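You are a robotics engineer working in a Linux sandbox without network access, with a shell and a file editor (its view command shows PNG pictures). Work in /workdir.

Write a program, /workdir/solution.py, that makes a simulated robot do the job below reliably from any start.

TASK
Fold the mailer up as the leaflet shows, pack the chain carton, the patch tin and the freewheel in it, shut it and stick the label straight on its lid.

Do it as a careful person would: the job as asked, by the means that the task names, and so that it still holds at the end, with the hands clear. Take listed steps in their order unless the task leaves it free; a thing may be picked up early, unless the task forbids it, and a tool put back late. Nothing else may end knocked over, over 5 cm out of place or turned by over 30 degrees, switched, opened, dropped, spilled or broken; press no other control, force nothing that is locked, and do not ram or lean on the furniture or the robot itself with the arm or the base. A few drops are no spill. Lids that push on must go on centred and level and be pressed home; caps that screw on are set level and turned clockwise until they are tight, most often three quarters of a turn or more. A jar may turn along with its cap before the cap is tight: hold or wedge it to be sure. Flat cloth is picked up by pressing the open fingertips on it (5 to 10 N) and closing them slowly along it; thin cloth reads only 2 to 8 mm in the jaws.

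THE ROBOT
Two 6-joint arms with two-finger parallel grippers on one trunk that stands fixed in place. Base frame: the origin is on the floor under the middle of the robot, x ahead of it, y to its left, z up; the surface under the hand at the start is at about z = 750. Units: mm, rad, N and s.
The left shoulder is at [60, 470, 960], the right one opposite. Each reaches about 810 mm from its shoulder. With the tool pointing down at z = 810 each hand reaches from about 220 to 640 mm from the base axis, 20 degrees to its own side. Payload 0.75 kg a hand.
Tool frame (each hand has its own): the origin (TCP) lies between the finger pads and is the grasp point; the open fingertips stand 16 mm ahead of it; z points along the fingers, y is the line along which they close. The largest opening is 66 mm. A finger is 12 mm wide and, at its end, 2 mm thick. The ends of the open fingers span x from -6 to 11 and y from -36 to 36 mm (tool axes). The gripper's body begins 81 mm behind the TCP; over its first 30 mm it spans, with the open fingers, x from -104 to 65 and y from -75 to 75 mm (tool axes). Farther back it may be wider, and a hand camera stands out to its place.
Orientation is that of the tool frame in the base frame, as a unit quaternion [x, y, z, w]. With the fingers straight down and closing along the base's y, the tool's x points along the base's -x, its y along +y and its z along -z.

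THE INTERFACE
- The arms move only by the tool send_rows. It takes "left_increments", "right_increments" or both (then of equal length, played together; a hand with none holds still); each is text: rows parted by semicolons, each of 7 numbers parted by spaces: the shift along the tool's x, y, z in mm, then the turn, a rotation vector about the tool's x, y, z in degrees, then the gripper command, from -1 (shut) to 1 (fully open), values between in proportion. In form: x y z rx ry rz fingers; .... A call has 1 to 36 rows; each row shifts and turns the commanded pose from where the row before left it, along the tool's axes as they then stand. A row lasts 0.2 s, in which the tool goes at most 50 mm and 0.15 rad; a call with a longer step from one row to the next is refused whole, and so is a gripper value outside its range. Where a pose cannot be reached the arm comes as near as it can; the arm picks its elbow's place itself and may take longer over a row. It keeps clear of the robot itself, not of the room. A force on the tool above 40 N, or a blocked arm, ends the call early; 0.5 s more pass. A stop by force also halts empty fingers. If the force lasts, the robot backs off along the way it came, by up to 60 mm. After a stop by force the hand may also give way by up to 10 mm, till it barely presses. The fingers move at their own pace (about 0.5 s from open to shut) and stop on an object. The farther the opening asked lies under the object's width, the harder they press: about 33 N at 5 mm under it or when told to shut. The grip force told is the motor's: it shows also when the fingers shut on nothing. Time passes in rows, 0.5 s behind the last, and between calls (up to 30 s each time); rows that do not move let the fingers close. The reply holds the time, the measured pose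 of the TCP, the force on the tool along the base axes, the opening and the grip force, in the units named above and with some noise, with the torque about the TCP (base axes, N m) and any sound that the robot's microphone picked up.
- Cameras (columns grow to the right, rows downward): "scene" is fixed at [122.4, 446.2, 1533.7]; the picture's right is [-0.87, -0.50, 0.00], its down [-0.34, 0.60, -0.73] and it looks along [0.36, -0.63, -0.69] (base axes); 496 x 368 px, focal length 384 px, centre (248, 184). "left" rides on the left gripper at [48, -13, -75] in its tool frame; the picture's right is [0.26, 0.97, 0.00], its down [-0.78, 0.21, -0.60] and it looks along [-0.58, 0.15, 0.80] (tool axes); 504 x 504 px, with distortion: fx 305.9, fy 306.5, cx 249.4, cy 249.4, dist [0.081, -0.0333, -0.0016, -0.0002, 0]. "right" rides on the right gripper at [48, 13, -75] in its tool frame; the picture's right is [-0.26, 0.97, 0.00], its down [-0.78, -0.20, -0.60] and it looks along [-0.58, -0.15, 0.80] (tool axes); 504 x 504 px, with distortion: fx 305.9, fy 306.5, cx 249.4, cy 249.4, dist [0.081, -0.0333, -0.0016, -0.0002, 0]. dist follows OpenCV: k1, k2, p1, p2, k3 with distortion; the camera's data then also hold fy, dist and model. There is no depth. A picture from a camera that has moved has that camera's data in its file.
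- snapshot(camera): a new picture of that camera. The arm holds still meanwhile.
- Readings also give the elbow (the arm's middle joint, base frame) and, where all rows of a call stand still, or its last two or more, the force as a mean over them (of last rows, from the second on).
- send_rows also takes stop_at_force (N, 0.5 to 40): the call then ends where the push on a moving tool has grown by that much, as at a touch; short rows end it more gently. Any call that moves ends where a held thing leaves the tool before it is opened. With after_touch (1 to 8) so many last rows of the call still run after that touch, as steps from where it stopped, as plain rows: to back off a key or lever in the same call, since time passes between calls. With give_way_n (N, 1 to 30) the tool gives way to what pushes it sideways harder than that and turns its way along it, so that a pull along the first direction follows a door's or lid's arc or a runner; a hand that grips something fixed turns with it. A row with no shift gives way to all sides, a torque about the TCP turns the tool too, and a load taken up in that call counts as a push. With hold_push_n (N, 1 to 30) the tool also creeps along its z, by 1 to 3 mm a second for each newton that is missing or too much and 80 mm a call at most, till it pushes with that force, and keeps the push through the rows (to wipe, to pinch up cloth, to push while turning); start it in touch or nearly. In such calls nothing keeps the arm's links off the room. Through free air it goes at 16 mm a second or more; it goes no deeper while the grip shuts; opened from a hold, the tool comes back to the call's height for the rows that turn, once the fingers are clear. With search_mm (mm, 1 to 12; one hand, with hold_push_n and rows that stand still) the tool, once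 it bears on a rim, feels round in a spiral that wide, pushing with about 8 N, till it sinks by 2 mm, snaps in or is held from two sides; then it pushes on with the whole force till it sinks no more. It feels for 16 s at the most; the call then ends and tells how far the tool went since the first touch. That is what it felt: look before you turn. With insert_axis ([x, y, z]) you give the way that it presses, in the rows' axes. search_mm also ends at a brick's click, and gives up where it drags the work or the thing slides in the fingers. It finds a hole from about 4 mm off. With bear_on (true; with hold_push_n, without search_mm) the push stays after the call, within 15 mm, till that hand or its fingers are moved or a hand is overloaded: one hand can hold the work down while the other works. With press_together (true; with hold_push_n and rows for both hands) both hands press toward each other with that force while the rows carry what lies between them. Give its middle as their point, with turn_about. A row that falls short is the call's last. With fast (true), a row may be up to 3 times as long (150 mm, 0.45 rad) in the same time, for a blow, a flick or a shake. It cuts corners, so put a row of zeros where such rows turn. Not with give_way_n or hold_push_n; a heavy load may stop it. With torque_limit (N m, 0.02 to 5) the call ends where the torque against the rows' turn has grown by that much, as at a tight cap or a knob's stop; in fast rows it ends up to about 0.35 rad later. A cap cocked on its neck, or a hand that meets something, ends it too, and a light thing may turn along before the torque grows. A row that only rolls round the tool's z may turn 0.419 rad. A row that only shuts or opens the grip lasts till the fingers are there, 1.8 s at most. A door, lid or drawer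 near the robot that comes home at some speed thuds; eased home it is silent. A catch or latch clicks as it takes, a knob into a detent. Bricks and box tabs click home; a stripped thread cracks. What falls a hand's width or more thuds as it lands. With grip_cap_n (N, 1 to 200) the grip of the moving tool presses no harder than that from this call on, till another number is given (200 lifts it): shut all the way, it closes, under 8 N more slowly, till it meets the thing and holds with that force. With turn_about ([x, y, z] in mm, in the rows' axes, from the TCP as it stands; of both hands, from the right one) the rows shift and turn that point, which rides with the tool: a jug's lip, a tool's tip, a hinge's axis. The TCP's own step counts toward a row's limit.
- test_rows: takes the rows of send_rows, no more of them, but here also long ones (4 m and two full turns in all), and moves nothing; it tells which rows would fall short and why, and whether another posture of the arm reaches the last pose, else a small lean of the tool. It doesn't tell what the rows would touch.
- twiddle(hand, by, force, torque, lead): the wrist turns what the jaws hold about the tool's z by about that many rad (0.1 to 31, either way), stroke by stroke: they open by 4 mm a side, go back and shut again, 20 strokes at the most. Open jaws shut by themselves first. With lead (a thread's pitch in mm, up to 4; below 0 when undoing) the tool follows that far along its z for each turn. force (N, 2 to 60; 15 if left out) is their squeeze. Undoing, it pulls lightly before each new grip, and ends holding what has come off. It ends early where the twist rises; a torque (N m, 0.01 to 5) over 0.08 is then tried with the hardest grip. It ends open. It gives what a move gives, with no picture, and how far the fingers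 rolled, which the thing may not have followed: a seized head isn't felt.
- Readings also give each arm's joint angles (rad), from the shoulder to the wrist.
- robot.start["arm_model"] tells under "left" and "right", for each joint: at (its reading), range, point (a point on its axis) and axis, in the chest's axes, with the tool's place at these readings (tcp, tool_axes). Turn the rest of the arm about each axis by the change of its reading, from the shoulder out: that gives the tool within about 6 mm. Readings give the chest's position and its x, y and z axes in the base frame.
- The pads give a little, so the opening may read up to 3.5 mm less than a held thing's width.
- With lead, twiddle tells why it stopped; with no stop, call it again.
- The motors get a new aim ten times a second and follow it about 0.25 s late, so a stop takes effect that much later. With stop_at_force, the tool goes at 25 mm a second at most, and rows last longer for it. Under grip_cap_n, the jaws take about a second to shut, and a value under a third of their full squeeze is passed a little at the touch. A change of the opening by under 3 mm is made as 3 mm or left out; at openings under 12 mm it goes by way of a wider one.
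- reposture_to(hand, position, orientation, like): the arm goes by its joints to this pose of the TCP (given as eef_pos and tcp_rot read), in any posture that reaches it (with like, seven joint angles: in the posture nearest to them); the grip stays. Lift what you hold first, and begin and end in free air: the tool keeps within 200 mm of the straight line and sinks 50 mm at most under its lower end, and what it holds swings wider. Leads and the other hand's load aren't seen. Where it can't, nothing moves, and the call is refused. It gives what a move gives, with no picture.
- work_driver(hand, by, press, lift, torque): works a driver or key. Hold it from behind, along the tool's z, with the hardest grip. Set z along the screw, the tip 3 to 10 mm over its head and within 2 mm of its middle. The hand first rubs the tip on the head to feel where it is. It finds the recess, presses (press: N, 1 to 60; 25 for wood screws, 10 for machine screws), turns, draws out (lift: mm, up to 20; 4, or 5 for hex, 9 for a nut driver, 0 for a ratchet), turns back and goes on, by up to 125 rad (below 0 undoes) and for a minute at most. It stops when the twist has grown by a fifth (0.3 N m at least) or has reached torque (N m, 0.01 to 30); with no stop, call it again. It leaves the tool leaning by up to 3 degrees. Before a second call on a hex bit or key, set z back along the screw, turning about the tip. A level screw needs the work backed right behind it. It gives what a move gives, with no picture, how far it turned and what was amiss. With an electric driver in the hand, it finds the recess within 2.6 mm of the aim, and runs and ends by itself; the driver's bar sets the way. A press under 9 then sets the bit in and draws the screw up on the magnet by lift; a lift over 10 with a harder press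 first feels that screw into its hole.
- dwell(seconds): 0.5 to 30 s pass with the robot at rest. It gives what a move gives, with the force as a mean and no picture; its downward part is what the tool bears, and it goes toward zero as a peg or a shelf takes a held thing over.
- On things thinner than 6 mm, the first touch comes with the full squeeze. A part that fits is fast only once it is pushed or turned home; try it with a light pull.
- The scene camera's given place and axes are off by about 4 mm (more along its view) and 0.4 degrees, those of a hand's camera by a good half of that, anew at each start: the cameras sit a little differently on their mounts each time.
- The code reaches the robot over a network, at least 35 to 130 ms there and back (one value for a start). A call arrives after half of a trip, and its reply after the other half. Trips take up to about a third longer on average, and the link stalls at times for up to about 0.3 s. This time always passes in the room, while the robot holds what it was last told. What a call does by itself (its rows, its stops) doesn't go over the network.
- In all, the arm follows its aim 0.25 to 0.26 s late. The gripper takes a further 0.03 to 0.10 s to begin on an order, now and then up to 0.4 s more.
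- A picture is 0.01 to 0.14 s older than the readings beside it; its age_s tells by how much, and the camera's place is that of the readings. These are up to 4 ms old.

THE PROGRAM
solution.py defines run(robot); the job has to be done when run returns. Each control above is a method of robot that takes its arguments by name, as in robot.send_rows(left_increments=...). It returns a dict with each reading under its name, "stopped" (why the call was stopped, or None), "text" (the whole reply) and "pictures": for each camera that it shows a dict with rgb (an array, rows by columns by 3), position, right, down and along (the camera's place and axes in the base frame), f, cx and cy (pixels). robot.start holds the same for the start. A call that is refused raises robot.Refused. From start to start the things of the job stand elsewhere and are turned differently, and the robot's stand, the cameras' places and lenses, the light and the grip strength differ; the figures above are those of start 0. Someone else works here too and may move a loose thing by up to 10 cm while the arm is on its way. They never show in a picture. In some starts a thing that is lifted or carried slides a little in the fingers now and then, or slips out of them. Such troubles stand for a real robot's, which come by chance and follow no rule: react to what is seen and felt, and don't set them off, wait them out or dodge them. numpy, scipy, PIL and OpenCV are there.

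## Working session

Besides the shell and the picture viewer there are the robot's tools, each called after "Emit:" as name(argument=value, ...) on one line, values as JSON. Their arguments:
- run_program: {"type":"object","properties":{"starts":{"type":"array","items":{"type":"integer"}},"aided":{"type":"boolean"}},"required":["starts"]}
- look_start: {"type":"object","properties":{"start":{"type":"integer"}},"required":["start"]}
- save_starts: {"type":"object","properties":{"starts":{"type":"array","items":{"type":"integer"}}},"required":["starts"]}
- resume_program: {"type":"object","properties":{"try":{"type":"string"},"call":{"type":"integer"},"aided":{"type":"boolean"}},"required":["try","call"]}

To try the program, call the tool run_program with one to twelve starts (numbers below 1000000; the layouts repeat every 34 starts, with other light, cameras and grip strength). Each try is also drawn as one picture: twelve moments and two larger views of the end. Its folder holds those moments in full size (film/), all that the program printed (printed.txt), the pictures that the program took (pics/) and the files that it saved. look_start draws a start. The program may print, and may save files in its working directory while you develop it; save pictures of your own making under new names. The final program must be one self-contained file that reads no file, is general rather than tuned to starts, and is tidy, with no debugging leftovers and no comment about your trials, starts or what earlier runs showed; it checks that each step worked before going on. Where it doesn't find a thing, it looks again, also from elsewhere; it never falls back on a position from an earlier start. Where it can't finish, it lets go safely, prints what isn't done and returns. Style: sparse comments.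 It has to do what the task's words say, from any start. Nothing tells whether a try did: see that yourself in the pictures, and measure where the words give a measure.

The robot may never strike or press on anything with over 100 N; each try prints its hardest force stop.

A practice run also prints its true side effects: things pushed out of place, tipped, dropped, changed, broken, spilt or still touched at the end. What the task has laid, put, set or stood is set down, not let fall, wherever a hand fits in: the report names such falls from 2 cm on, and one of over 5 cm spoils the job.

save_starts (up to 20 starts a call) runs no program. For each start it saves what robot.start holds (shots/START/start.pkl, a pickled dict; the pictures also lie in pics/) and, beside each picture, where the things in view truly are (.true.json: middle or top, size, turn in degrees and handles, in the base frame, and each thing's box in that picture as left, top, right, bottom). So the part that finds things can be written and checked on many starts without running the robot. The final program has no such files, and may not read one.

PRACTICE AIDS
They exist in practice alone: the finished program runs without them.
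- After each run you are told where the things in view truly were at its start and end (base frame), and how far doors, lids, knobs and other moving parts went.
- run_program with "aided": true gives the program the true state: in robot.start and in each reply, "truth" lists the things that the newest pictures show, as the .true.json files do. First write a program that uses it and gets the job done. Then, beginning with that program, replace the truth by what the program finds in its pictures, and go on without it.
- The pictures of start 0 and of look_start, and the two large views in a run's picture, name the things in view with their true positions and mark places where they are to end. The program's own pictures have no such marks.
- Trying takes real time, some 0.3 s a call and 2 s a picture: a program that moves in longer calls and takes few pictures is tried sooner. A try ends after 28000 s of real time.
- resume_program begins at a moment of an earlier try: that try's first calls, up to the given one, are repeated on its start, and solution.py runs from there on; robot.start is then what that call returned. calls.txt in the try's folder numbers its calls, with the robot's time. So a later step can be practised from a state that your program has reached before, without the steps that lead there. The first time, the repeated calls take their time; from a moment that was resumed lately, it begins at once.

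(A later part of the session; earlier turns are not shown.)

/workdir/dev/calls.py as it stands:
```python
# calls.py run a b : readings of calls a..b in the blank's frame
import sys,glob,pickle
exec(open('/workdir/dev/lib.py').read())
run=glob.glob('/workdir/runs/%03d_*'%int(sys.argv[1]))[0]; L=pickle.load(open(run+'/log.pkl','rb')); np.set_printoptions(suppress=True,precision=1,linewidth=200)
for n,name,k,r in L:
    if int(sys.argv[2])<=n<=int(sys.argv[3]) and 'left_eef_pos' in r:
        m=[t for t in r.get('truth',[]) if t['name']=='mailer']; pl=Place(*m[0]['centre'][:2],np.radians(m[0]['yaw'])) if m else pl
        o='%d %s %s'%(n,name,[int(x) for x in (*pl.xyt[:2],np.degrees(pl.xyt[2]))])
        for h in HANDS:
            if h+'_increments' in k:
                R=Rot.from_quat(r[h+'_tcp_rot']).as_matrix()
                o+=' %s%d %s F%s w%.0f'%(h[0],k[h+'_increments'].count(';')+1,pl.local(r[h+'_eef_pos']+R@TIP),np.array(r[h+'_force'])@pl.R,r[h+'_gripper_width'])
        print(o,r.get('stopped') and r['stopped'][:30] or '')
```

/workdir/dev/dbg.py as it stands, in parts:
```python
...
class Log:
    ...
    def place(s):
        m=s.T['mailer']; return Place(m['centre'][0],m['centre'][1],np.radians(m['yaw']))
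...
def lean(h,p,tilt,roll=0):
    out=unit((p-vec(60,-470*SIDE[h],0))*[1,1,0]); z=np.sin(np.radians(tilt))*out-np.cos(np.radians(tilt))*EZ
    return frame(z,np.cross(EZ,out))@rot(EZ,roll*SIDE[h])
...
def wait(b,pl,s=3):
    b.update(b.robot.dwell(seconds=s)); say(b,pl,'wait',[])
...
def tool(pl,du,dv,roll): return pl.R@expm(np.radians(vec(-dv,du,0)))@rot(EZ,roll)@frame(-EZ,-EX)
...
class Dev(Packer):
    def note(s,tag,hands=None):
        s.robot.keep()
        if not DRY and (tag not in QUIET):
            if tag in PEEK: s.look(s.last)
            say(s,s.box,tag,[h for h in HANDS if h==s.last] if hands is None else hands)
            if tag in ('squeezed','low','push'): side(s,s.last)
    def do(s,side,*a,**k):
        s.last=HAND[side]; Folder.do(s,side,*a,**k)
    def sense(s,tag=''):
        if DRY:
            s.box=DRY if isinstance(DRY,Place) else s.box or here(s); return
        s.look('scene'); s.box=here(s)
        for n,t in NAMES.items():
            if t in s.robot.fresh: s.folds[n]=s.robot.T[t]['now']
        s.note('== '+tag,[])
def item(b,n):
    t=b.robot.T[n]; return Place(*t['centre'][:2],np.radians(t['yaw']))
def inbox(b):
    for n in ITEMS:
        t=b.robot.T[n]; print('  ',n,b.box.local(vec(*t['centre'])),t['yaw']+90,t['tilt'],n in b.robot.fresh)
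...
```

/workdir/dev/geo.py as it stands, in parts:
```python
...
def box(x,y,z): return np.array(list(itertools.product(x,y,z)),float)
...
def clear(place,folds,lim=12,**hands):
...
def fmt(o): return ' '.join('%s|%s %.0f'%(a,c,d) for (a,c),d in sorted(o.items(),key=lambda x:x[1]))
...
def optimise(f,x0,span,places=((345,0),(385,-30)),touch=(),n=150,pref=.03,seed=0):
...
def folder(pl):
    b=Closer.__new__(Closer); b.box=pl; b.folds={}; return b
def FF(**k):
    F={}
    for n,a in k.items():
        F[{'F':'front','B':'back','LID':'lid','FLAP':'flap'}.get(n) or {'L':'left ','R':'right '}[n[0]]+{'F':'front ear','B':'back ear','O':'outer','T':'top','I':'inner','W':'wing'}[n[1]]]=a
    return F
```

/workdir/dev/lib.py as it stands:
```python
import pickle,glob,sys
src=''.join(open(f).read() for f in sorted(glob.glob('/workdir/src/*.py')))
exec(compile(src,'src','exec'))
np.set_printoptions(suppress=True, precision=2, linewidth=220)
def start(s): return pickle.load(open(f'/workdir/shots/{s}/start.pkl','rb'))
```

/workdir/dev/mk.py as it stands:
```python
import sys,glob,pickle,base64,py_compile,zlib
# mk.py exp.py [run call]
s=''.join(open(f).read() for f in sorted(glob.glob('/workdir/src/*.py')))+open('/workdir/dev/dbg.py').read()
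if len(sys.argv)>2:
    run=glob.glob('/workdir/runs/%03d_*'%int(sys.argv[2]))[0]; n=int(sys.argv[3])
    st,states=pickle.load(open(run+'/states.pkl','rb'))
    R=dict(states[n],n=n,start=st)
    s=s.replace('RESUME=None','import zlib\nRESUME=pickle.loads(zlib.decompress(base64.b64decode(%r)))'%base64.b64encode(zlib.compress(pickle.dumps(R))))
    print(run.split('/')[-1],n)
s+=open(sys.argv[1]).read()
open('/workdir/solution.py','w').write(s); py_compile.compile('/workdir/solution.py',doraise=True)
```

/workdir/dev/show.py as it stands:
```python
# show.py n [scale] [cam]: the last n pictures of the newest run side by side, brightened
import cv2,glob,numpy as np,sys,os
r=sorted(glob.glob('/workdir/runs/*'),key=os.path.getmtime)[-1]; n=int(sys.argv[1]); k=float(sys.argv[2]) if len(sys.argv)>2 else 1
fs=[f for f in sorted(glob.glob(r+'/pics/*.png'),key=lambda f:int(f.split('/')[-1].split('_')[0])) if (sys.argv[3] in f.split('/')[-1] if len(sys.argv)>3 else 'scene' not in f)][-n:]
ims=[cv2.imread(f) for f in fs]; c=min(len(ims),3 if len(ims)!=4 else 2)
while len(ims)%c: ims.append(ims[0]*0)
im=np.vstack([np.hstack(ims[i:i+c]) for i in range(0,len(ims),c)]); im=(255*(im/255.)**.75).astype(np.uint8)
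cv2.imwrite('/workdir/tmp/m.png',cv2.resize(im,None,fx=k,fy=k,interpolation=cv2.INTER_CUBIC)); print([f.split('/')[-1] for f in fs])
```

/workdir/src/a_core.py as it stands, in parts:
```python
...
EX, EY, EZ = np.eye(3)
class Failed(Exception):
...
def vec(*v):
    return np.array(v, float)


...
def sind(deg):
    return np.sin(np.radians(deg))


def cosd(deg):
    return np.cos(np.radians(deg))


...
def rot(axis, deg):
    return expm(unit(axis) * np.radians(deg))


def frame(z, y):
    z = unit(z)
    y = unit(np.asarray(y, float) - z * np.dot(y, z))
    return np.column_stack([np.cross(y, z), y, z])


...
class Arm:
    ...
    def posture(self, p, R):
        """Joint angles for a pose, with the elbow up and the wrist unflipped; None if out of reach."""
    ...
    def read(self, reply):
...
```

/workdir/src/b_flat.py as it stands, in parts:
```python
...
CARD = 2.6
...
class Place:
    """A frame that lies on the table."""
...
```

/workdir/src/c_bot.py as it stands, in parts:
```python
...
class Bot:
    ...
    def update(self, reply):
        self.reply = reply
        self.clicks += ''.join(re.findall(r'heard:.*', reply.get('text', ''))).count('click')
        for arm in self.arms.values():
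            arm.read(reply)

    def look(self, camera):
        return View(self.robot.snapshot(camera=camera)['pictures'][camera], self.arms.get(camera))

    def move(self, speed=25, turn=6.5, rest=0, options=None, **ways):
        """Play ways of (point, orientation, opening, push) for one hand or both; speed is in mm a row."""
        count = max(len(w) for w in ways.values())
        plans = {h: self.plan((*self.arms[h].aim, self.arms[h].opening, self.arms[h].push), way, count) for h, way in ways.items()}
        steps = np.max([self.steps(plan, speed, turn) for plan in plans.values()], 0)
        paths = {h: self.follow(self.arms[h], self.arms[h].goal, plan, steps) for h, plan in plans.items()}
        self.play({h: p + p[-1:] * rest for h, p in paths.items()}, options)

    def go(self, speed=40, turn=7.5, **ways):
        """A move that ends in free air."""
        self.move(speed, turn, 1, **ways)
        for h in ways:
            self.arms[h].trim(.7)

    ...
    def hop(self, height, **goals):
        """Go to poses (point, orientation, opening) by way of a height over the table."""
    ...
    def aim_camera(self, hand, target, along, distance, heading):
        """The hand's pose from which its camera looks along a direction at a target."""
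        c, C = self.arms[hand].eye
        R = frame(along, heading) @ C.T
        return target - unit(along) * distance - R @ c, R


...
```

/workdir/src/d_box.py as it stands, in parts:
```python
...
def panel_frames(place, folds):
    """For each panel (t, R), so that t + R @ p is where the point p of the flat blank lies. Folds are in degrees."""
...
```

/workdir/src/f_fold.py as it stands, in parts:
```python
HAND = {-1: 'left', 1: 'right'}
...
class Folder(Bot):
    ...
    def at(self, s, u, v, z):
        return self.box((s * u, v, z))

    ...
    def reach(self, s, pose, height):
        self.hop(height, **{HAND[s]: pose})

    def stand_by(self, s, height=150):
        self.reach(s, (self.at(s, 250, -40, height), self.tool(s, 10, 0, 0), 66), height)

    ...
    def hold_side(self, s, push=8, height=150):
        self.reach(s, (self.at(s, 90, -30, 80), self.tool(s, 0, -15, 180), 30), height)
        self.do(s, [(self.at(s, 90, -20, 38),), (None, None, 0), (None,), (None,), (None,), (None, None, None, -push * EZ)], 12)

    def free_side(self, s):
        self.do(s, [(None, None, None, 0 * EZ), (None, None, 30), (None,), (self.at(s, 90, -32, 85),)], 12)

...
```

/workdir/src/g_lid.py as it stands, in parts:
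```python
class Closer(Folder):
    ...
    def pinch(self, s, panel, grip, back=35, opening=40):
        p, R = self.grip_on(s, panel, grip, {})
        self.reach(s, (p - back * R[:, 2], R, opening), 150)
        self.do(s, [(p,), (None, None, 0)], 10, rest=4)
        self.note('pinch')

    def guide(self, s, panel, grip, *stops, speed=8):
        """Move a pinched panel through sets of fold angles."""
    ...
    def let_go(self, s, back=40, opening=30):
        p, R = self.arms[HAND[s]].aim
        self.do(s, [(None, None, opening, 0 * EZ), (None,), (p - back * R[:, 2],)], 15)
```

Emit:
resume_program(try="076_start19", call=453, aided=true)

```text
start 19: the program ran to its end; ended at 801 s after 60 calls; force stops 0; side effects: none; picture: runs/077_start19/film.png
truly, at the start (base frame, mm): mailer middle [372.0, -137.0, 751.0], turned -95.0 degrees; chain carton middle [560.0, 206.0, 759.0], turned 68.0 degrees; mailer inside top [376.0, -137.0, 753.0], turned -95.0 degrees; patch tin middle [429.0, 210.0, 758.0], turned 79.0 degrees; freewheel middle [348.0, 291.0, 758.0], turned 173.0 degrees; mailer left inner wall middle [390.0, 56.0, 751.0], turned to 0.0 degrees (shut 90.0, open 0.0); mailer left wall top middle [387.0, 22.0, 751.0], turned to 0.0 degrees (shut 90.0, open 0.0); mailer left outer wall middle [383.0, -13.0, 751.0], turned to -0.0 degrees (shut 90.0, open 0.0); mailer left front ear middle [296.0, -14.0, 751.0], turned to -0.0 degrees (shut 90.0, open 0.0); mailer front wall middle [284.0, -129.0, 751.0], turned to 0.0 degrees (shut 90.0, open 0.0); mailer right front ear middle [275.0, -243.0, 751.0], turned to -0.0 degrees (shut 90.0, open 0.0); mailer left back ear middle [469.0, -31.0, 751.0], turned to 0.0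 degrees (shut 90.0, open 0.0); mailer right outer wall middle [360.0, -261.0, 751.0], turned to -0.0 degrees (shut 90.0, open 0.0); mailer back wall middle [460.0, -145.0, 751.0], turned to -0.0 degrees (shut 90.0, open 0.0); mailer right wall top middle [357.0, -296.0, 751.0], turned to 0.0 degrees (shut 90.0, open 0.0); mailer right back ear middle [447.0, -260.0, 751.0], turned to 0.0 degrees (shut 90.0, open 0.0)
truly, at the end (base frame, mm): mailer middle [478.0, 242.0, 769.0], turned -151.0 degrees; freewheel middle [346.0, 287.0, 758.0], turned 173.0 degrees; label middle [484.0, -493.0, 825.0], turned -111.0 degrees; mailer right wall top middle [399.0, 198.0, 832.0], turned to 86.2 degrees (shut 90.0, open 0.0); mailer front wall middle [450.0, 292.0, 800.0], turned to 89.2 degrees (shut 90.0, open 0.0); mailer right lid wing middle [427.0, 116.0, 879.0], turned to -1.2 degrees (shut 90.0, open 0.0); mailer back wall middle [505.0, 192.0, 801.0], turned to 89.1 degrees (shut 90.0, open 0.0); mailer lid middle [519.0, 168.0, 880.0], turned to -29.5 degrees (shut 90.0, open 0.0); mailer left wall top middle [556.0, 286.0, 832.0], turned to 89.8 degrees (shut 90.0, open 0.0); mailer tuck flap middle [538.0, 132.0, 951.0], turned to -0.0 degrees (shut 90.0, open 0.0); label feeder middle [522.0, -508.0, 787.0], turned -111.0 degrees; mailer left lid wing middle [611.0, 219.0, 881.0], turned to 0.4 degrees (shut 90.0, open 0.0)
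truly, parts that move: mailer left inner wall turns from 90 (shut) to 0 (open) degrees: 0 at the start, 0 to 109.1 on the way, 85.1 at the end; mailer left wall top turns from 90 (shut) to 0 (open) degrees: 0 at the start, 0 to 99.1 on the way, 89.8 at the end; mailer left outer wall turns from 90 (shut) to 0 (open) degrees: -0 at the start, -0 to 90.4 on the way, 89.6 at the end; mailer left front ear turns from 90 (shut) to 0 (open) degrees: -0 at the start, -0 to 90.2 on the way, 89.5 at the end; mailer front wall turns from 90 (shut) to 0 (open) degrees: 0 at the start, 0 to 89.6 on the way, 89.2 at the end; mailer right front ear turns from 90 (shut) to 0 (open) degrees: -0 at the start, -0 to 89.5 on the way, 89.5 at the end; mailer left back ear turns from 90 (shut) to 0 (open) degrees: 0 at the start, 0 to 92 on the way, 89.5 at the end; mailer right outer wall turns from 90 (shut) to 0 (open) degrees: -0 at the start, -0 to 90.3 on the way, 89.6 at the end
462 ==  [367 -2 752 y-89 t0] BW90 FW90 LFE90 LIW85 RIW92 ROW90 RWT88 
466 pinch l [-117.8   56.8  133.4] e[ 2.2 -0.2 -1.4] F[-4 -6  3] w2 [367 -2 752 y-89 t0] BW90 FW90 LBE90 LOW90 LWT94 RIW92 ROW90 RWT88 
469 guide l [-117.8  119.6   98.9] e[2.2 0.9 1.2] F[-2 -8  5] w2 [367 -2 751 y-89 t0] BW87 FW90 LOW90 L-57 RIW92 ROW90 RWT88 
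473 guide l [-117.9   91.6  124.5] e[ 2.1  0.1 -1.1] F[ 2  6 -1] w2 [367 -2 752 y-89 t0] BW89 FW90 LOW90 L-30 RIW92 ROW90 RWT88 
482 == lid back [367 -1 751 y-89 t0] BW89 FW90 LFE90 LOW90 L-30 RIW92 ROW90 RWT87 
freewheel 1
486 gripped l [-287.7  -18.1    9.5] e[1.3 0.1 0.5] F[1 3 6] w52 [367 -1 751 y-89 t0] BW89 FW90 LFE90 LOW90 L-30 RIW92 ROW90 RWT87 
492 over l [27.7  3.9 97.4] e[-2.3  1.9  0.8] F[-12  -7   0] w0 [367 -1 751 y-89 t0] BW89 FW90 LFE90 LOW90 L-30 RIW92 ROW90 RWT87 
495 down l [27.5 -0.6  4.5] e[-2.5 -2.6 -7.1] F[2 1 2] w0 [367 -1 751 y-89 t0] BW89 FW90 LFE90 LOW90 L-30 RFE90 RIW92 ROW90 RWT87 
500 == freewheel [298 253 906 y-23 t20] BW84 FW84 LFE89 LOW90 LWT93 L-29 RFE89 RIW93 ROW90 RWT87 
   freewheel [28.5 45.4  8. ] 263.0 0 True
   patch tin [128.7  50.    8. ] 154.0 0 True
   chain carton [257.2  54.7   9. ] 158.0 0 True
patch tin -1
504 gripped l [139.1  47.1  20.7] e[10.3 -2.8 16.7] F[-6  2 31] w0 [483 240 769 y-151 t1] BW89 FW89 LFE90 LOW90 LWT90 L-29 RFE90 RIW93 ROW90 RWT86 
508 over l [-38.1   1.1  87.9] e[-0.1 -2.9 -3.7] F[-6  2  3] w0 [478 242 769 y-151 t1] BW89 FW89 LFE90 LWT90 L-30 RFE90 RIW93 ROW90 RWT86 
511 down l [-41.3   5.2   5.6] e[-3.3  1.2 -1. ] F[1 0 4] w0 [478 242 769 y-151 t1] BW89 FW89 LFE90 LOW90 LWT90 L-30 RIW93 ROW90 RWT86 
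FAILED the left hand cannot reach [ 56. 318. 900.]
```

```bash
cd /workdir; python dev/calls.py 77 482 500; python - <<'E'
import pickle
L=pickle.load(open('runs/077_start19/log.pkl','rb'))
for n,name,k,r in L:
    if 484<=n<=499 and name=='send_rows': print(n,r['stopped'],r['left_grasp_force'],r['left_gripper_width'],[l for l in r['text'].split('\n') if 'heard' in l])
E
ls runs/077_start19/pics; python dev/show.py 4 1
```

```text
484 send_rows [367, -1, -89] l12 [-295.9  -14.4   36.6] F[0.3 2.3 4.1] w66 
486 send_rows [367, -1, -89] l9 [-294.1  -14.9    8.9] F[0.9 3.2 5.8] w52 
488 send_rows [367, -1, -89] l10 [-270.4  -14.5  103. ] F[0.  1.1 1.1] w0 stopped in row 5 (left hand): 
490 send_rows [367, -1, -89] l5 [-194.2  -28.   101.9] F[-5.7 -5.2 -0.1] w0 
492 send_rows [367, -1, -89] l10 [22.3  6.  97.2] F[-11.7  -7.    0. ] w0 
494 send_rows [367, -1, -89] l14 [21.7  2.4  4.3] F[2.4 1.2 1.8] w0 
497 send_rows [362, -5, -86] l12 [21.8  8.  93.5] F[-1.1 -0.7 -5.9] w55 
499 send_rows [298, 253, -23] l14 [ 24.9   6.7 153.9] F[ 8.2 -2.6 -0.6] w62 
484 None 0.1 66.1 []
486 None 21.5 51.7 []
488 stopped in row 5 (left hand): the held thing left the tool; the commanded pose is now the measured one 17.7 0.0 []
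490 None 16.8 0.0 []
492 None 17.4 0.0 []
494 None 17.1 0.0 []
497 None 0.0 55.1 []
499 None 0.1 61.6 []
520_scene.json
520_scene.png
527_left.json
527_left.png
531_left.json
531_left.png
541_scene.json
541_scene.png
554_left.json
554_left.png
559_scene.json
559_scene.png
570_left.json
570_left.png
['527_left.png', '531_left.png', '554_left.png', '570_left.png']
```

View /workdir/runs/077_start19/film.png

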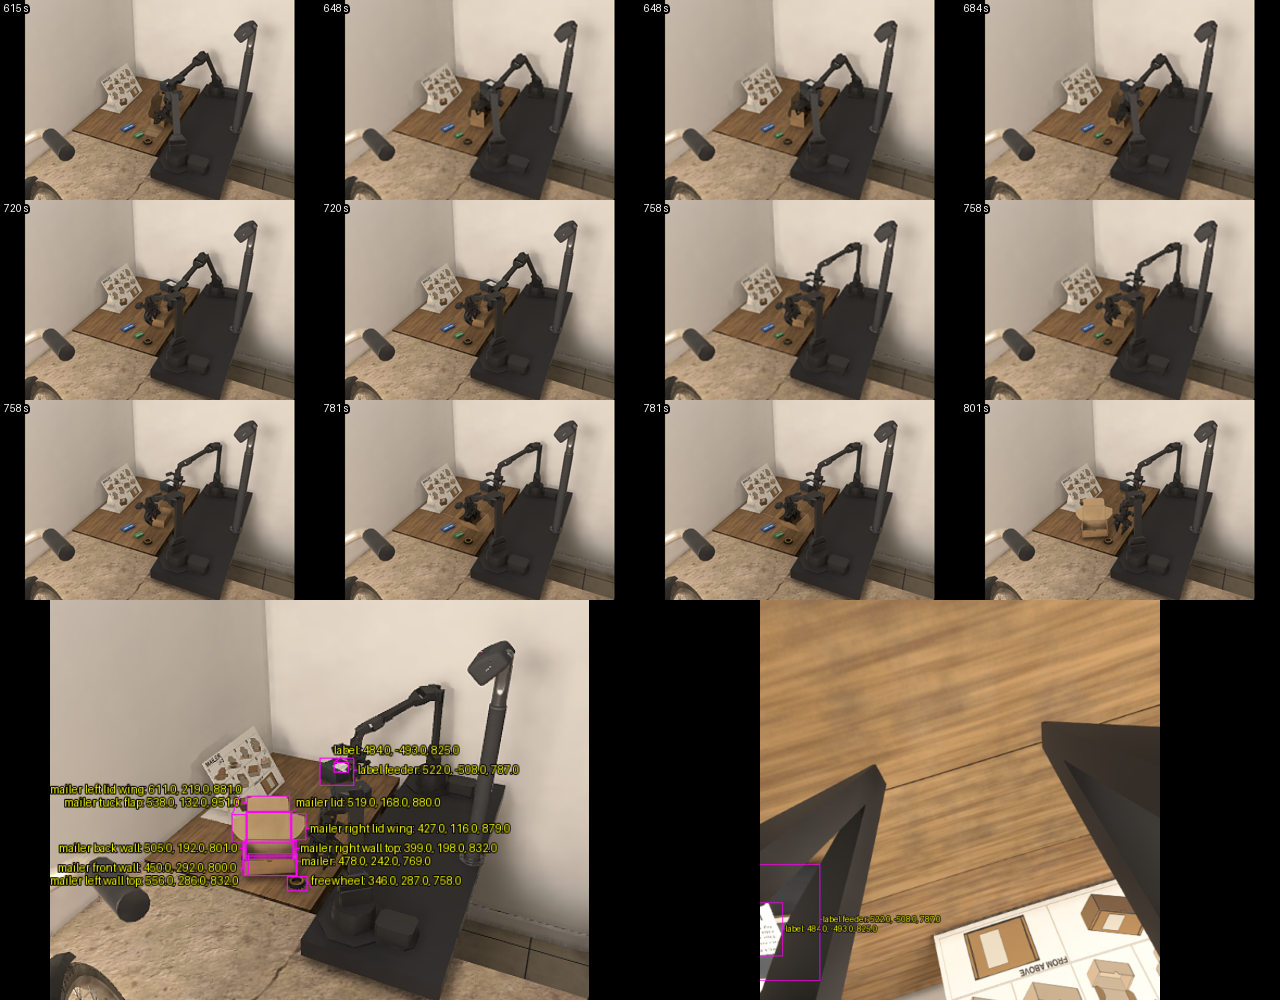

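```bash
cd /workdir; cat > dev/e40.py <<'E'
@guarded
def run(b,robot,V):
    f=item(b,'freewheel'); L=b.arms['left']
    p=f((0,0,8)); 
    b.hop(100,left=(*b.aim_camera('left',p,vec(1,-.3,-.55),150,vec(-.3,-1,0)),66)); b.look('left')
    c=f((0,0,0)); R=lean('left',c,8); g=c+21*R[:,1]
    b.hop(60,left=(g+30*EZ,R,26)); b.look('left')
    b.do(-1,[(g+8*EZ,),(g+2*EZ,None,None,-3*EZ)],4,rest=2); b.note('down'); b.look('left')
    b.do(-1,[(None,None,0,0*EZ)],rest=4); b.note('grip')
    b.do(-1,[(g+50*EZ,)],8,rest=2); b.look('left'); b.note('up'); print(robot.T['freewheel'])
    b.do(-1,[(g+50*EZ+40*EX,),(g+50*EZ,)],30,rest=2); b.look('left'); b.note('shaken'); print(robot.T['freewheel'])
    b.do(-1,[(g+8*EZ,),(None,None,26),(None,),(g+40*EZ,)],8)
    b.hop(40,left=(c+30*EZ,R,64)); 
    b.do(-1,[(c+8*EZ,),(c+2*EZ,None,None,-3*EZ)],4,rest=2); b.note('down')
    b.do(-1,[(None,None,0,0*EZ)],rest=4); b.note('grip')
    b.do(-1,[(c+50*EZ,)],8,rest=2); b.look('left'); b.note('up'); print(robot.T['freewheel'])
E
python dev/mk.py dev/e40.py 77 482 && python dev/dry.py 19 366 -2
```

```text
077_start19 482
DRY b.hop(100,left=(*b.aim_camer | b.hop(100,left=(*b.aim_camera('lef -> l:body|slab -45 l:mount|slab -20 l:wrist|slab -15
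```

```bash
cd /workdir; sed -i 's/vec(1,-.3,-.55),150,vec(-.3,-1,0)/vec(.6,-1,-.9),160,vec(-1,-.6,0)/' dev/e40.py; python dev/mk.py dev/e40.py 77 482 && python dev/dry.py 19 366 -2;  sed -i 's/vec(.6,-1,-.9),160,vec(-1,-.6,0)/vec(-.6,.6,-.7),160,vec(-1,-1,0)/' dev/e40.py; python dev/mk.py dev/e40.py 77 482 && python dev/dry.py 19 366 -2
```

```text
077_start19 482
DRY b.hop(100,left=(*b.aim_camer | b.hop(100,left=(*b.aim_camera('lef -> l:d405|slab -37 l:mount|slab -19 l:body|slab -5
DRY b.hop(60,left=(g+30*EZ,R,26) | b.hop(60,left=(g+30*EZ,R,26)); b.l -> l:d405|slab -37 l:mount|slab -19 l:body|slab -6
077_start19 482
DRY b.hop(100,left=(*b.aim_camer | b.hop(100,left=(*b.aim_camera('lef -> l:body|left wing 1
```

```bash
cd /workdir; sed -i 's/vec(-.6,.6,-.7),160,vec(-1,-1,0)/vec(-.8,.3,-.7),160,vec(-.3,-1,0)/' dev/e40.py; python dev/mk.py dev/e40.py 77 482 && python dev/dry.py 19 366 -2;  sed -i 's/vec(-.3,-1,0)/vec(.3,1,0)/' dev/e40.py; python dev/mk.py dev/e40.py 77 482 && python dev/dry.py 19 366 -2
```

```text
077_start19 482
DRY b.hop(100,left=(*b.aim_camer | b.hop(100,left=(*b.aim_camera('lef -> l:wrist|flap -35 l:body|left wing -28 l:wrist|left wing -18
077_start19 482
```

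Emit:
resume_program(try="077_start19", call=482, aided=true)

```text
start 19: the program ran to its end; ended at 788 s after 28 calls; force stops 0; side effects: spares freewheel is still touched; picture: runs/078_start19/film.png
truly, at the start (base frame, mm): mailer middle [372.0, -137.0, 751.0], turned -95.0 degrees; chain carton middle [560.0, 206.0, 759.0], turned 68.0 degrees; mailer inside top [376.0, -137.0, 753.0], turned -95.0 degrees; patch tin middle [429.0, 210.0, 758.0], turned 79.0 degrees; freewheel middle [348.0, 291.0, 758.0], turned 173.0 degrees; mailer left inner wall middle [390.0, 56.0, 751.0], turned to 0.0 degrees (shut 90.0, open 0.0); mailer left wall top middle [387.0, 22.0, 751.0], turned to 0.0 degrees (shut 90.0, open 0.0); mailer left outer wall middle [383.0, -13.0, 751.0], turned to -0.0 degrees (shut 90.0, open 0.0); mailer left front ear middle [296.0, -14.0, 751.0], turned to -0.0 degrees (shut 90.0, open 0.0); mailer front wall middle [284.0, -129.0, 751.0], turned to 0.0 degrees (shut 90.0, open 0.0); mailer right front ear middle [275.0, -243.0, 751.0], turned to -0.0 degrees (shut 90.0, open 0.0); mailer left back ear middle [469.0, -31.0, 751.0], turned to 0.0 degrees (shut 90.0, open 0.0); mailer right outer wall middle [360.0, -261.0, 751.0], turned to -0.0 degrees (shut 90.0, open 0.0); mailer back wall middle [460.0, -145.0, 751.0], turned to -0.0 degrees (shut 90.0, open 0.0); mailer right wall top middle [357.0, -296.0, 751.0], turned to 0.0 degrees (shut 90.0, open 0.0); mailer right back ear middle [447.0, -260.0, 751.0], turned to 0.0 degrees (shut 90.0, open 0.0)
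truly, at the end (base frame, mm): mailer middle [367.0, -1.0, 751.0], turned -89.0 degrees; chain carton middle [560.0, 206.0, 759.0], turned 68.0 degrees; mailer inside top [371.0, -1.0, 753.0], turned -89.0 degrees; patch tin middle [440.0, 252.0, 758.0], turned 64.0 degrees; freewheel middle [349.0, 287.0, 802.0], turned 173.0 degrees; label middle [484.0, -493.0, 825.0], turned -111.0 degrees; mailer right wall top middle [369.0, -92.0, 815.0], turned to 86.8 degrees (shut 90.0, open 0.0); mailer left outer wall middle [366.0, 92.0, 783.0], turned to 89.6 degrees (shut 90.0, open 0.0); mailer right lid wing middle [454.0, -105.0, 862.0], turned to -1.1 degrees (shut 90.0, open 0.0); mailer right outer wall middle [369.0, -95.0, 783.0], turned to 89.6 degrees (shut 90.0, open 0.0); mailer left lid wing middle [450.0, 105.0, 862.0], turned to 0.5 degrees (shut 90.0, open 0.0); mailer right inner wall middle [369.0, -88.0, 784.0], turned to 92.5 degrees (shut 90.0, open 0.0); mailer lid middle [452.0, 0.0, 862.0], turned to -29.6 degrees (shut 90.0, open 0.0); mailer front wall middle [311.0, -2.0, 783.0], turned to 89.6 degrees (shut 90.0, open 0.0); mailer back wall middle [424.0, -1.0, 783.0], turned to 89.4 degrees (shut 90.0, open 0.0); mailer tuck flap middle [494.0, 0.0, 934.0], turned to -0.0 degrees (shut 90.0, open 0.0)
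truly, parts that move: mailer left inner wall turns from 90 (shut) to 0 (open) degrees: 0 at the start, 0 to 85.2 on the way, 85.2 at the end; mailer left wall top turns from 90 (shut) to 0 (open) degrees: 0 at the start, 0 to 94.9 on the way, 94.2 at the end; mailer left outer wall turns from 90 (shut) to 0 (open) degrees: -0 at the start, -0 to 89.6 on the way, 89.6 at the end; mailer left front ear turns from 90 (shut) to 0 (open) degrees: -0 at the start, -0 to -0 on the way, -0 at the end; mailer front wall turns from 90 (shut) to 0 (open) degrees: 0 at the start, 0 to 89.6 on the way, 89.6 at the end; mailer right front ear turns from 90 (shut) to 0 (open) degrees: -0 at the start, -0 to 89.6 on the way, 89.5 at the end; mailer left back ear turns from 90 (shut) to 0 (open) degrees: 0 at the start, 0 to 0 on the way, 0 at the end; mailer right outer wall turns from 90 (shut) to 0 (open) degrees: -0 at the start, -0 to 90 on the way, 89.6 at the end
490 down l [-307.    -6.5    4.4] e[-0.4  0.4  2.4] F[-1 -1 13] w26 [367 -1 751 y-89 t0] BW89 FW90 LOW90 L-30 RIW92 ROW90 RWT87 
493 grip l [-306.5   -6.     4.9] e[0.1 0.8 2.9] F[-2 -6 17] w11 [367 -1 751 y-89 t0] BW89 FW90 LOW90 L-30 RIW92 ROW90 RWT87 
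496 up l [-306.3   -4.6   48.5] e[ 0.3  2.2 -1.5] F[-1 -2 -7] w9 [367 -1 751 y-89 t0] BW89 FW90 LOW90 L-30 RIW92 ROW90 RWT87 
{'name': 'freewheel', 'centre': [348.0, 288.0, 801.0], 'size': [68.0, 68.0, 17.0], 'yaw': 173.0, 'tilt': 1, 'foot_top_z': [792.0, 811.0]}
499 shaken l [-307.8   -6.2   47.9] e[-1.3  0.7 -2.1] F[ 3  7 -5] w9 [367 -1 751 y-89 t0] BW89 FW90 LOW90 L-30 RIW92 ROW90 RWT87 
{'name': 'freewheel', 'centre': [346.0, 289.0, 801.0], 'size': [68.0, 68.0, 17.0], 'yaw': 173.0, 'tilt': 1, 'foot_top_z': [791.0, 810.0]}
505 down l [-289.3  -17.8    5.6] e[-0.4  0.4  3.6] F[-1 -4 21] w64 [367 -1 751 y-89 t0] BW89 FW90 LOW90 L-30 RIW92 ROW90 RWT87 
507 grip l [-288.6  -17.3    5.8] e[0.4 0.9 3.8] F[-3 -8 18] w51 [367 -1 751 y-89 t0] BW89 FW90 LOW90 L-30 RIW92 ROW90 RWT87 
510 up l [-289.9  -18.5   49.2] e[-1.  -0.3 -0.8] F[-2  0 -9] w51 [367 -1 751 y-89 t0] BW89 FW90 LOW90 L-30 RIW92 ROW90 RWT87 
{'name': 'freewheel', 'centre': [349.0, 287.0, 802.0], 'size': [68.0, 68.0, 17.0], 'yaw': 173.0, 'tilt': 0, 'foot_top_z': [793.0, 810.0]}
```

```bash
cd /workdir; python dev/show.py 6 .8
```

```text
['546_left.png', '549_left.png', '552_left.png', '557_left.png', '560_left.png', '571_left.png']
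```

View /workdir/tmp/m.png

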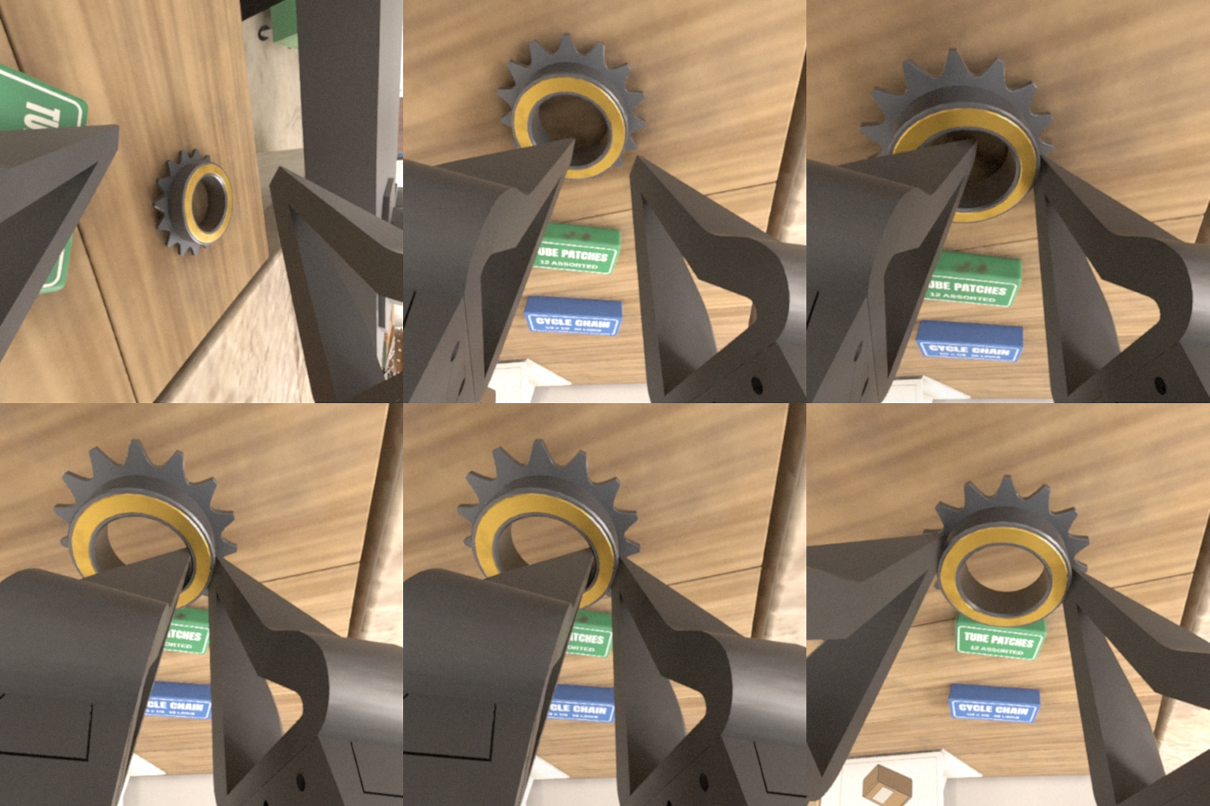

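```bash
cd /workdir; cat > src/h_pack.py <<'E'


# name: size, place in the mailer (u, v, z, turn), grip (offset, height, width, lean)
ITEMS = {
    'patch tin': ((70, 40, 17), (-28, 4, 0, 90), (0, 2, 40, 12)),
    'freewheel': ((68, 68, 17), (38, 4, 0, 90), (21, 4, 9, 17)),
    'chain carton': ((100, 52, 18), (0, -2, 17, 0), (0, 4, 52, 18))}


class Packer(Closer):
    def item_grip(self, name, place, flip, z=0):
        offset, height, _, lean = ITEMS[name][2]
        return place((0, offset, z + height)), place.R @ rot(EY, -lean) @ frame(-EZ, flip * EY)

    def pack(self, name, place):
        _, (u, v, z, turn), (_, _, width, _) = ITEMS[name]
        arm, options = self.arms['left'], []
        goal = Place(*self.box((u, v, 0))[:2], self.box.xyt[2] + np.radians(turn))
        for flip in (1, -1):
            for yaw in np.radians(np.arange(0, 360, 30 if name == 'freewheel' else 180)):
                poses = self.item_grip(name, Place(*(place.xyt + [0, 0, yaw])), flip), self.item_grip(name, goal, flip, z + CARD)
                q = [arm.posture(p + h * EZ, R) for p, R in poses for h in (0, 90)]
                if all(x is not None for x in q):
                    options.append((np.abs(q[0] - q[2]).sum() + 3 * abs(q[0][3]), flip, poses))
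        if not options:
            raise Failed('cannot reach the ' + name)
        _, flip, ((p, R), (p1, R1)) = min(options, key=lambda o: o[0])
        print(name, flip)
        self.reach(-1, (p + 30 * EZ, R, min(width + 20, 66)), 100)
        self.do(-1, [(p + 6 * EZ,), (p,), (None, None, None, -3 * EZ), (None, None, 0, 0 * EZ)], 8, rest=4)
        self.note('gripped')
        self.do(-1, [(p + 40 * EZ,)], 10)
        self.reach(-1, (self.at(-1, 190, -30, 100), R1, 0), 100)
        self.go(25, left=[(p1 + (85 - z) * EZ,)])
        self.note('over')
        self.do(-1, [(p1 + 8 * EZ,), (p1,), (None, None, None, -3 * EZ)], 8, rest=1)
        self.note('down')
        self.do(-1, [(None, None, width + 8, 0 * EZ), (None,), (None,), (p1 + (85 - z) * EZ,), (self.at(-1, 190, -30, 100),)], 15)
E
cat > dev/e41.py <<'E'
PEEK=('down',)
@guarded
def run(b,robot,V):
    for n in ITEMS:
        b.pack(n,item(b,n)); b.stand_by(-1); b.sense(n); inbox(b)
    for s in (1,-1):
        w=HAND[s]+' wing'; g=(120,200,17,1)
        b.hold_side(-s); b.pinch(s,w,g); b.guide(s,w,g,{'lid':-4},{w:45},{'lid':8,w:90},{'lid':13,w:150}); b.wait(12); b.note('held'); b.guide(s,w,g,{w:95}); b.let_go(s)
        b.stand_by(s,200); b.free_side(-s); b.stand_by(-s); b.sense(w)
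E
python dev/mk.py dev/e41.py 77 482 && python dev/dry.py 19 366 -2
```

```text
077_start19 482
FAILED the right hand cannot reach [ 481. -132.  912.]
DRY b.pack(n,item(b,n)); b.stand | self.do(-1, [(p1 + 8 * EZ,), (p1,) -> l:rail|lid 4
```

```bash
cd /workdir; cat > src/g_lid.py <<'E'


class Closer(Folder):
    def on_panel(self, s, panel, u, v, n, folds):
        """A point n off a panel's inside, given on the flat blank, and the panel's axes."""
        t, R = panel_frames(self.box, {**self.folds, **folds})[panel]
        return t + R @ vec(s * u, v, CARD / 2 + n), R

    def side_grip(self, s, panel, u, v, flip, folds, n=0):
        p, R = self.on_panel(s, panel, u, v, n, folds)
        return p, R @ frame(-s * EX, s * flip * EZ)

    def on_flap(self, s, **folds):
        return self.side_grip(s, 'flap', 66, 264, -1, folds)

    def pinch(self, s, grip, opening):
        p, R = grip
        self.reach(s, (p - 90 * R[:, 2], R, opening), 150)
        self.do(s, [(p - 25 * R[:, 2],)], 20)
        self.do(s, [(p,), (None, None, 0)], 10, rest=4)
        self.note('pinch')

    def let_go(self, s, opening):
        p, R = self.arms[HAND[s]].aim
        self.do(s, [(None, None, opening, 0 * EZ), (None,), (None,), (p - 25 * R[:, 2],)], 10)
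        self.do(s, [(p - 90 * R[:, 2],)], 25)

    def stages(self, **folds):
        count = int(max(abs(a - self.folds[name]) for name, a in folds.items()) / 8) + 1
        stages = [{name: self.folds[name] + (a - self.folds[name]) * (i + 1) / count for name, a in folds.items()} for i in range(count)]
        self.folds.update(folds)
        return stages

    def guide_flap(self, s, **folds):
        self.do(s, [self.on_flap(s, **x) for x in self.stages(**folds)], 10, rest=1)
        self.note('guide')

    def bend_lid_back(self):
        def grip(**folds):
            return self.side_grip(-1, 'lid', 120, 190, 1, folds)

        self.pinch(-1, grip(), 40)
        self.do(-1, [grip(**x) for x in self.stages(lid=-62)], 10)
        self.wait(6)
        self.do(-1, [grip(**x) for x in self.stages(lid=-30)], 10)
        self.let_go(-1, 30)

    def behind_wing(self, s, angle, opening=56, **folds):
        """The front finger's tip is on the outside of the wing."""
        u, n = 82 + 40 * cosd(angle) + 2 * sind(angle), 40 * sind(angle) - 2 * cosd(angle)
        return (*self.side_grip(s, 'lid', u, 187, 1, folds, n - opening / 2), opening)

    def turn_wing(self, s, top):
        p, R, opening = self.behind_wing(s, -28)
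        self.reach(s, (p - 60 * R[:, 2], R, opening), 150)
        self.do(s, [(p,)] + [self.behind_wing(s, a) for a in np.linspace(-10, top, 10)], 8, rest=1)
        self.note('wing')

    def crease_wing(self, s):
        self.turn_wing(s, 125)
        self.do(s, [(*self.side_grip(s, 'lid', 45, 187, 1, {}, n), w) for n, w in ((7, 38), (6, 16))], 4, rest=3)
        self.note('wing')
        self.wait(12)
        self.do(s, [self.behind_wing(s, 125), self.behind_wing(s, 95)], 10)
        self.let_go(s, 56)
        self.folds[HAND[s] + ' wing'] = 90

    def enter_wings(self):
        self.turn_wing(1, 100)
        self.folds['right wing'] = 100
        stages = self.stages(lid=36, flap=80)
        self.move(5, rest=1, left=[self.on_flap(-1, **x) for x in stages], right=[self.behind_wing(1, 100, **x) for x in stages])
        self.note('wings in')
        self.let_go(1, 56)
        self.folds['right wing'] = 89

    def tuck(self):
        def at_flap(off=0, **folds):
            return self.on_panel(1, 'flap', 35, 262, -3 - off, folds)[0], self.tool(1, 35, -35, 0), 0

        def at_lid(off=0, **folds):
            return self.on_panel(-1, 'lid', 35, 205, -3 - off, folds)[0], self.tool(-1, 30, 0, 90), 0

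        self.guide_flap(-1, lid=52, flap=98)
        self.reach(1, at_flap(25), 150)
        self.do(1, [at_flap(0)], 6, rest=1)
        self.note('at flap')
        self.let_go(-1, 9)
        self.note('free')
        self.reach(-1, at_lid(25), 200)
        self.do(-1, [at_lid(0)], 6, rest=1)
        self.note('at lid')
        for folds in ({'lid': 55, 'flap': 118}, {'lid': 67, 'flap': 114}):
            stages = self.stages(**folds)
            self.move(4, rest=1, left=[at_lid(**x) for x in stages], right=[at_flap(**x) for x in stages])
            self.note('tuck')
        self.do(1, [at_flap(40)], 12)
        self.note('free')
        self.do(-1, [at_lid(**x) for x in self.stages(lid=90, flap=90)] + [(None, None, None, -12 * EZ)], 5, rest=2)
        self.note('shut')
        self.wait(5)
        self.do(-1, [(None, None, None, 0 * EZ), at_lid(50)], 10)
E
cat > dev/e41.py <<'E'
PEEK=('down','wing','guide','wings in','at flap','free','tuck','shut')
@guarded
def run(b,robot,V):
    for n in ITEMS:
        b.pack(n,item(b,n)); b.stand_by(-1); b.sense(n); inbox(b)
    b.pinch(1,b.on_flap(1),40); b.guide_flap(1,lid=8,flap=50); b.sense()
    b.crease_wing(-1); b.sense()
    b.pinch(-1,b.on_flap(-1),24); b.let_go(1,24); b.sense()
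    b.enter_wings(); b.sense()
    b.tuck(); b.stand_by(1); b.stand_by(-1); b.sense()
E
python dev/mk.py dev/e41.py 77 482 && python dev/dry.py 19 366 -2
```

```text
077_start19 482
FAILED the right hand cannot reach [388. -79. 873.] [ 0.5  0.7  2.   2.   1.4 -3. ]
DRY b.pack(n,item(b,n)); b.stand | self.do(-1, [(p1 + 8 * EZ,), (p1,) -> l:rail|lid 4
DRY b.crease_wing(-1); b.sense() | self.do(s, [(*self.side_grip(s, 'l -> l:rail|left wing -1
```

```bash
cd /workdir; cat > tmp/a.py <<'E'
exec(open('/workdir/dev/geo.py').read())
TR=dict(B=89,F=90,LB=90,LF=90,RF=90,RB=90,RO=90,RT=88,RI=92,LO=90,LT=88,LI=92)
for xy in ((352,-8),(378,8)):
  b=folder(Place(*xy,-np.pi/2)); b.folds=FF(**TR,LID=0,FLAP=0)
  for s in (1,-1):
    A=ARMS[HAND[s]]
    for lid,flap in ((-30,0),(8,50),(52,98)): print(s,'flap',lid,flap,A.posture(*b.on_flap(s,lid=lid,flap=flap)))
    for lid,a in ((8,-28),(8,125),(36,100)): print(s,'wing',lid,a,A.posture(*b.behind_wing(s,a,lid=lid)[:2]))
E
python tmp/a.py
```

```text
1 flap -30 0 [0.4  0.73 1.62 1.86 1.29 1.29]
1 flap 8 50 [ 0.53  0.51  2.07  2.03  1.3  -0.49]
1 flap 52 98 [ 0.63  0.71  2.21  2.19  1.44 -2.42]
1 wing 8 -28 [ 0.32  0.74  1.82  1.84  1.4  -2.71]
1 wing 8 125 [ 0.51  0.71  1.94  2.02  1.34 -2.82]
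1 wing 36 100 [0.52 0.71 2.08 2.06 1.4  2.84]
-1 flap -30 0 [0.44 0.74 1.58 1.88 1.26 1.3 ]
-1 flap 8 50 [ 0.56  0.53  2.03  2.05  1.27 -0.49]
-1 flap 52 98 [ 0.67  0.71  2.17  2.22  1.41 -2.4 ]
-1 wing 8 -28 [ 0.36  0.74  1.8   1.87  1.37 -2.7 ]
-1 wing 8 125 [ 0.54  0.72  1.91  2.05  1.31 -2.81]
-1 wing 36 100 [0.56 0.72 2.05 2.1  1.38 2.85]
1 flap -30 0 [0.41 0.8  1.46 1.84 1.26 1.38]
1 flap 8 50 [ 0.53  0.57  1.94  2.01  1.27 -0.43]
1 flap 52 98 [ 0.62  0.73  2.09  2.17  1.39 -2.34]
1 wing 8 -28 [ 0.34  0.79  1.69  1.84  1.36 -2.63]
1 wing 8 125 [ 0.51  0.76  1.8   2.01  1.3  -2.75]
1 wing 36 100 [0.52 0.75 1.96 2.05 1.36 2.91]
-1 flap -30 0 [0.38 0.79 1.49 1.83 1.28 1.36]
-1 flap 8 50 [ 0.49  0.55  1.97  1.98  1.29 -0.44]
-1 flap 52 98 [ 0.58  0.72  2.13  2.13  1.41 -2.36]
-1 wing 8 -28 [ 0.3   0.78  1.71  1.81  1.39 -2.64]
-1 wing 8 125 [ 0.47  0.75  1.84  1.98  1.33 -2.76]
-1 wing 36 100 [0.48 0.74 1.99 2.02 1.38 2.9 ]
```

```bash
cd /workdir; python - <<'E'
p='src/g_lid.py'; s=open(p).read()
s=s.replace("        return (*self.side_grip(s, 'lid', u, 187, 1, folds, n - opening / 2), opening)\n","""        R = self.side_grip(s, 'lid', 0, 0, 1, {'lid': 5})[1]
        return self.on_panel(s, 'lid', u, 187, n, folds)[0] - s * R[:, 1] * opening / 2, R, opening
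""")
open(p,'w').write(s)
E
python dev/mk.py dev/e41.py 77 482 && python dev/dry.py 19 366 -2
```

```text
077_start19 482
FAILED the right hand cannot reach [309. -37. 861.] [ 1.2  0.3  2.1 -2.   0.3  3. ]
DRY b.pack(n,item(b,n)); b.stand | self.do(-1, [(p1 + 8 * EZ,), (p1,) -> l:rail|lid 4
DRY b.crease_wing(-1); b.sense() | self.do(s, [(*self.side_grip(s, 'l -> l:rail|left wing -1
```

```bash
cd /workdir; cat > tmp/a.py <<'E'
exec(open('/workdir/dev/geo.py').read())
def reach(h,p,R):
    q=ARMS[h].posture(p,R)
    return (vec(1,.4,1.3,0,1.2,0),-9) if q is None else (q,0)
TR=dict(B=89,F=90,LB=90,LF=90,RF=90,RB=90,RO=90,RT=88,RI=92,LO=90,LT=88,LI=92,LW=89,RW=89)
PL=((352,-8),(378,8))
def f(pl,ru,ro,rb,rr,lu,lo,lb,lr):
    b=folder(pl); S=[]
    for i,(lam,psi) in enumerate(((52,98),(52,98),(55,118),(67,114),(90,90))):
        F=b.folds=FF(**TR,LID=lam,FLAP=psi)
        H=dict(left=(b.on_panel(-1,'lid',lu,200,-3,{})[0],b.tool(-1,lo,lb,lr),0),right=(b.on_panel(1,'flap',ru,260,-3,{})[0],b.tool(1,ro,rb,rr),0))
        if i==0: S.append((F,dict(right=H['right']))); continue
        if i==4: del H['right']
        S.append((F,H))
    return S
for rr,lr in ((-140,-140),(-60,-100),(140,140),(60,180)):
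    x=optimise(f,(35,35,-35,rr,35,25,0,lr),(20,20,15,50,20,15,20,50),places=PL,touch=('r:flap','l:lid'),n=100); pl=Place(365,0,-np.pi/2)
    S=f(pl,*x); print('   ',ARMS['right'].posture(*S[2][1]['right'][:2]),ARMS['left'].posture(*S[2][1]['left'][:2]),[fmt(clear(pl,F,3,**H)) for F,H in S[1:4]])
E
python tmp/a.py
```

```text
[  24   34  -43  -90   36   20   10 -104] r:f-|front 11 r:f+|lid 12 r:rail|slab 12 r:q4 13 l:f+|flap 14
    [ 1.2   0.42  2.08 -2.06  0.49 -1.61] [0.82 0.58 1.39 0.42 1.07 2.45] ['r:f+|flap -1 l:f+|lid -1 r:f-|flap -0 l:f-|lid -0', 'r:f+|flap -1 l:f+|lid -1 l:f-|lid -0 r:f-|flap 0', 'r:f+|flap -1 l:f+|lid -0 l:f-|lid -0 r:f-|flap 1']
[ 39  29 -43 -90  17  32  16 -63] r:f+|lid 12 r:f-|front 12 r:q4 12 r:rail|slab 14 r:f+|front 16
    [ 1.2   0.39  2.08 -1.84  0.48 -1.84] [0.75 0.62 1.42 0.72 1.03 1.49] ['r:f+|flap -1 l:f+|lid -0 r:f-|flap -0 l:f-|lid 1', 'r:f+|flap -1 l:f+|lid -1 l:f-|lid 0 r:f-|flap 1', 'l:f+|lid -1 r:f+|flap -1 l:f-|lid -0 r:f-|flap 1']
[ 40  21 -30  90  37  39   3 158] r:f-|lid 4 l:f-|flap 7 r:q4 8 r:f+|front 11 r:f+|right wing 12
    [ 1.15  0.37  1.9  -0.83  0.42  0.27] [ 0.77  0.44  1.74  0.87  0.68 -2.61] ['l:f-|lid -1 r:f-|flap -1 l:f+|lid 0 r:f+|flap 0', 'l:f-|lid -1 r:f-|flap -1 l:f+|lid 0 r:f+|flap 1', 'r:f-|flap -0 l:f-|lid -0 l:f+|lid 1 r:f+|flap 1']
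[ 45  19 -34  89  43  20  12 179] r:f-|lid 7 l:f-|flap 13 r:q4 14 l:f+|flap 14 r:f+|front 14
    [ 1.18  0.39  1.9  -0.96  0.5   0.42] [ 0.81  0.57  1.41  0.44  1.09 -2.51] ['l:f-|lid -1 l:f+|lid -0 r:f-|flap -0 r:f+|flap 1', 'l:f-|lid -1 r:f-|flap -0 l:f+|lid -0 r:f+|flap 1', 'r:f-|flap -0 l:f-|lid 0 l:f+|lid 1 r:f+|flap 1']
```

```bash
cd /workdir; python - <<'E'
p='src/g_lid.py'; s=open(p).read()
s=s.replace("'flap', 35, 262, -3 - off, folds)[0], self.tool(1, 35, -35, 0)","'flap', 30, 260, -3 - off, folds)[0], self.tool(1, 32, -43, -90)")
s=s.replace("'lid', 35, 205, -3 - off, folds)[0], self.tool(-1, 30, 0, 90)","'lid', 25, 200, -3 - off, folds)[0], self.tool(-1, 25, 10, -100)")
open(p,'w').write(s)
E
python dev/mk.py dev/e41.py 77 482 && python dev/dry.py 19 366 -2
```

```text
077_start19 482
DRY b.pack(n,item(b,n)); b.stand | self.do(-1, [(p1 + 8 * EZ,), (p1,) -> l:rail|lid 4
DRY b.crease_wing(-1); b.sense() | self.do(s, [(*self.side_grip(s, 'l -> l:rail|left wing -1
DRY b.tuck(); b.stand_by(1); b.s | self.do(1, [at_flap(40)], 12) -> r:rail|slab -19
```

```bash
cd /workdir; sed -i 's/        self.do(1, \[at_flap(40)\], 12)/        self.let_go(1, 0)/' src/g_lid.py; python dev/mk.py dev/e41.py 77 482 && python dev/dry.py 19 366 -2
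```

```text
077_start19 482
DRY b.pack(n,item(b,n)); b.stand | self.do(-1, [(p1 + 8 * EZ,), (p1,) -> l:rail|lid 4
DRY b.crease_wing(-1); b.sense() | self.do(s, [(*self.side_grip(s, 'l -> l:rail|left wing -1
```

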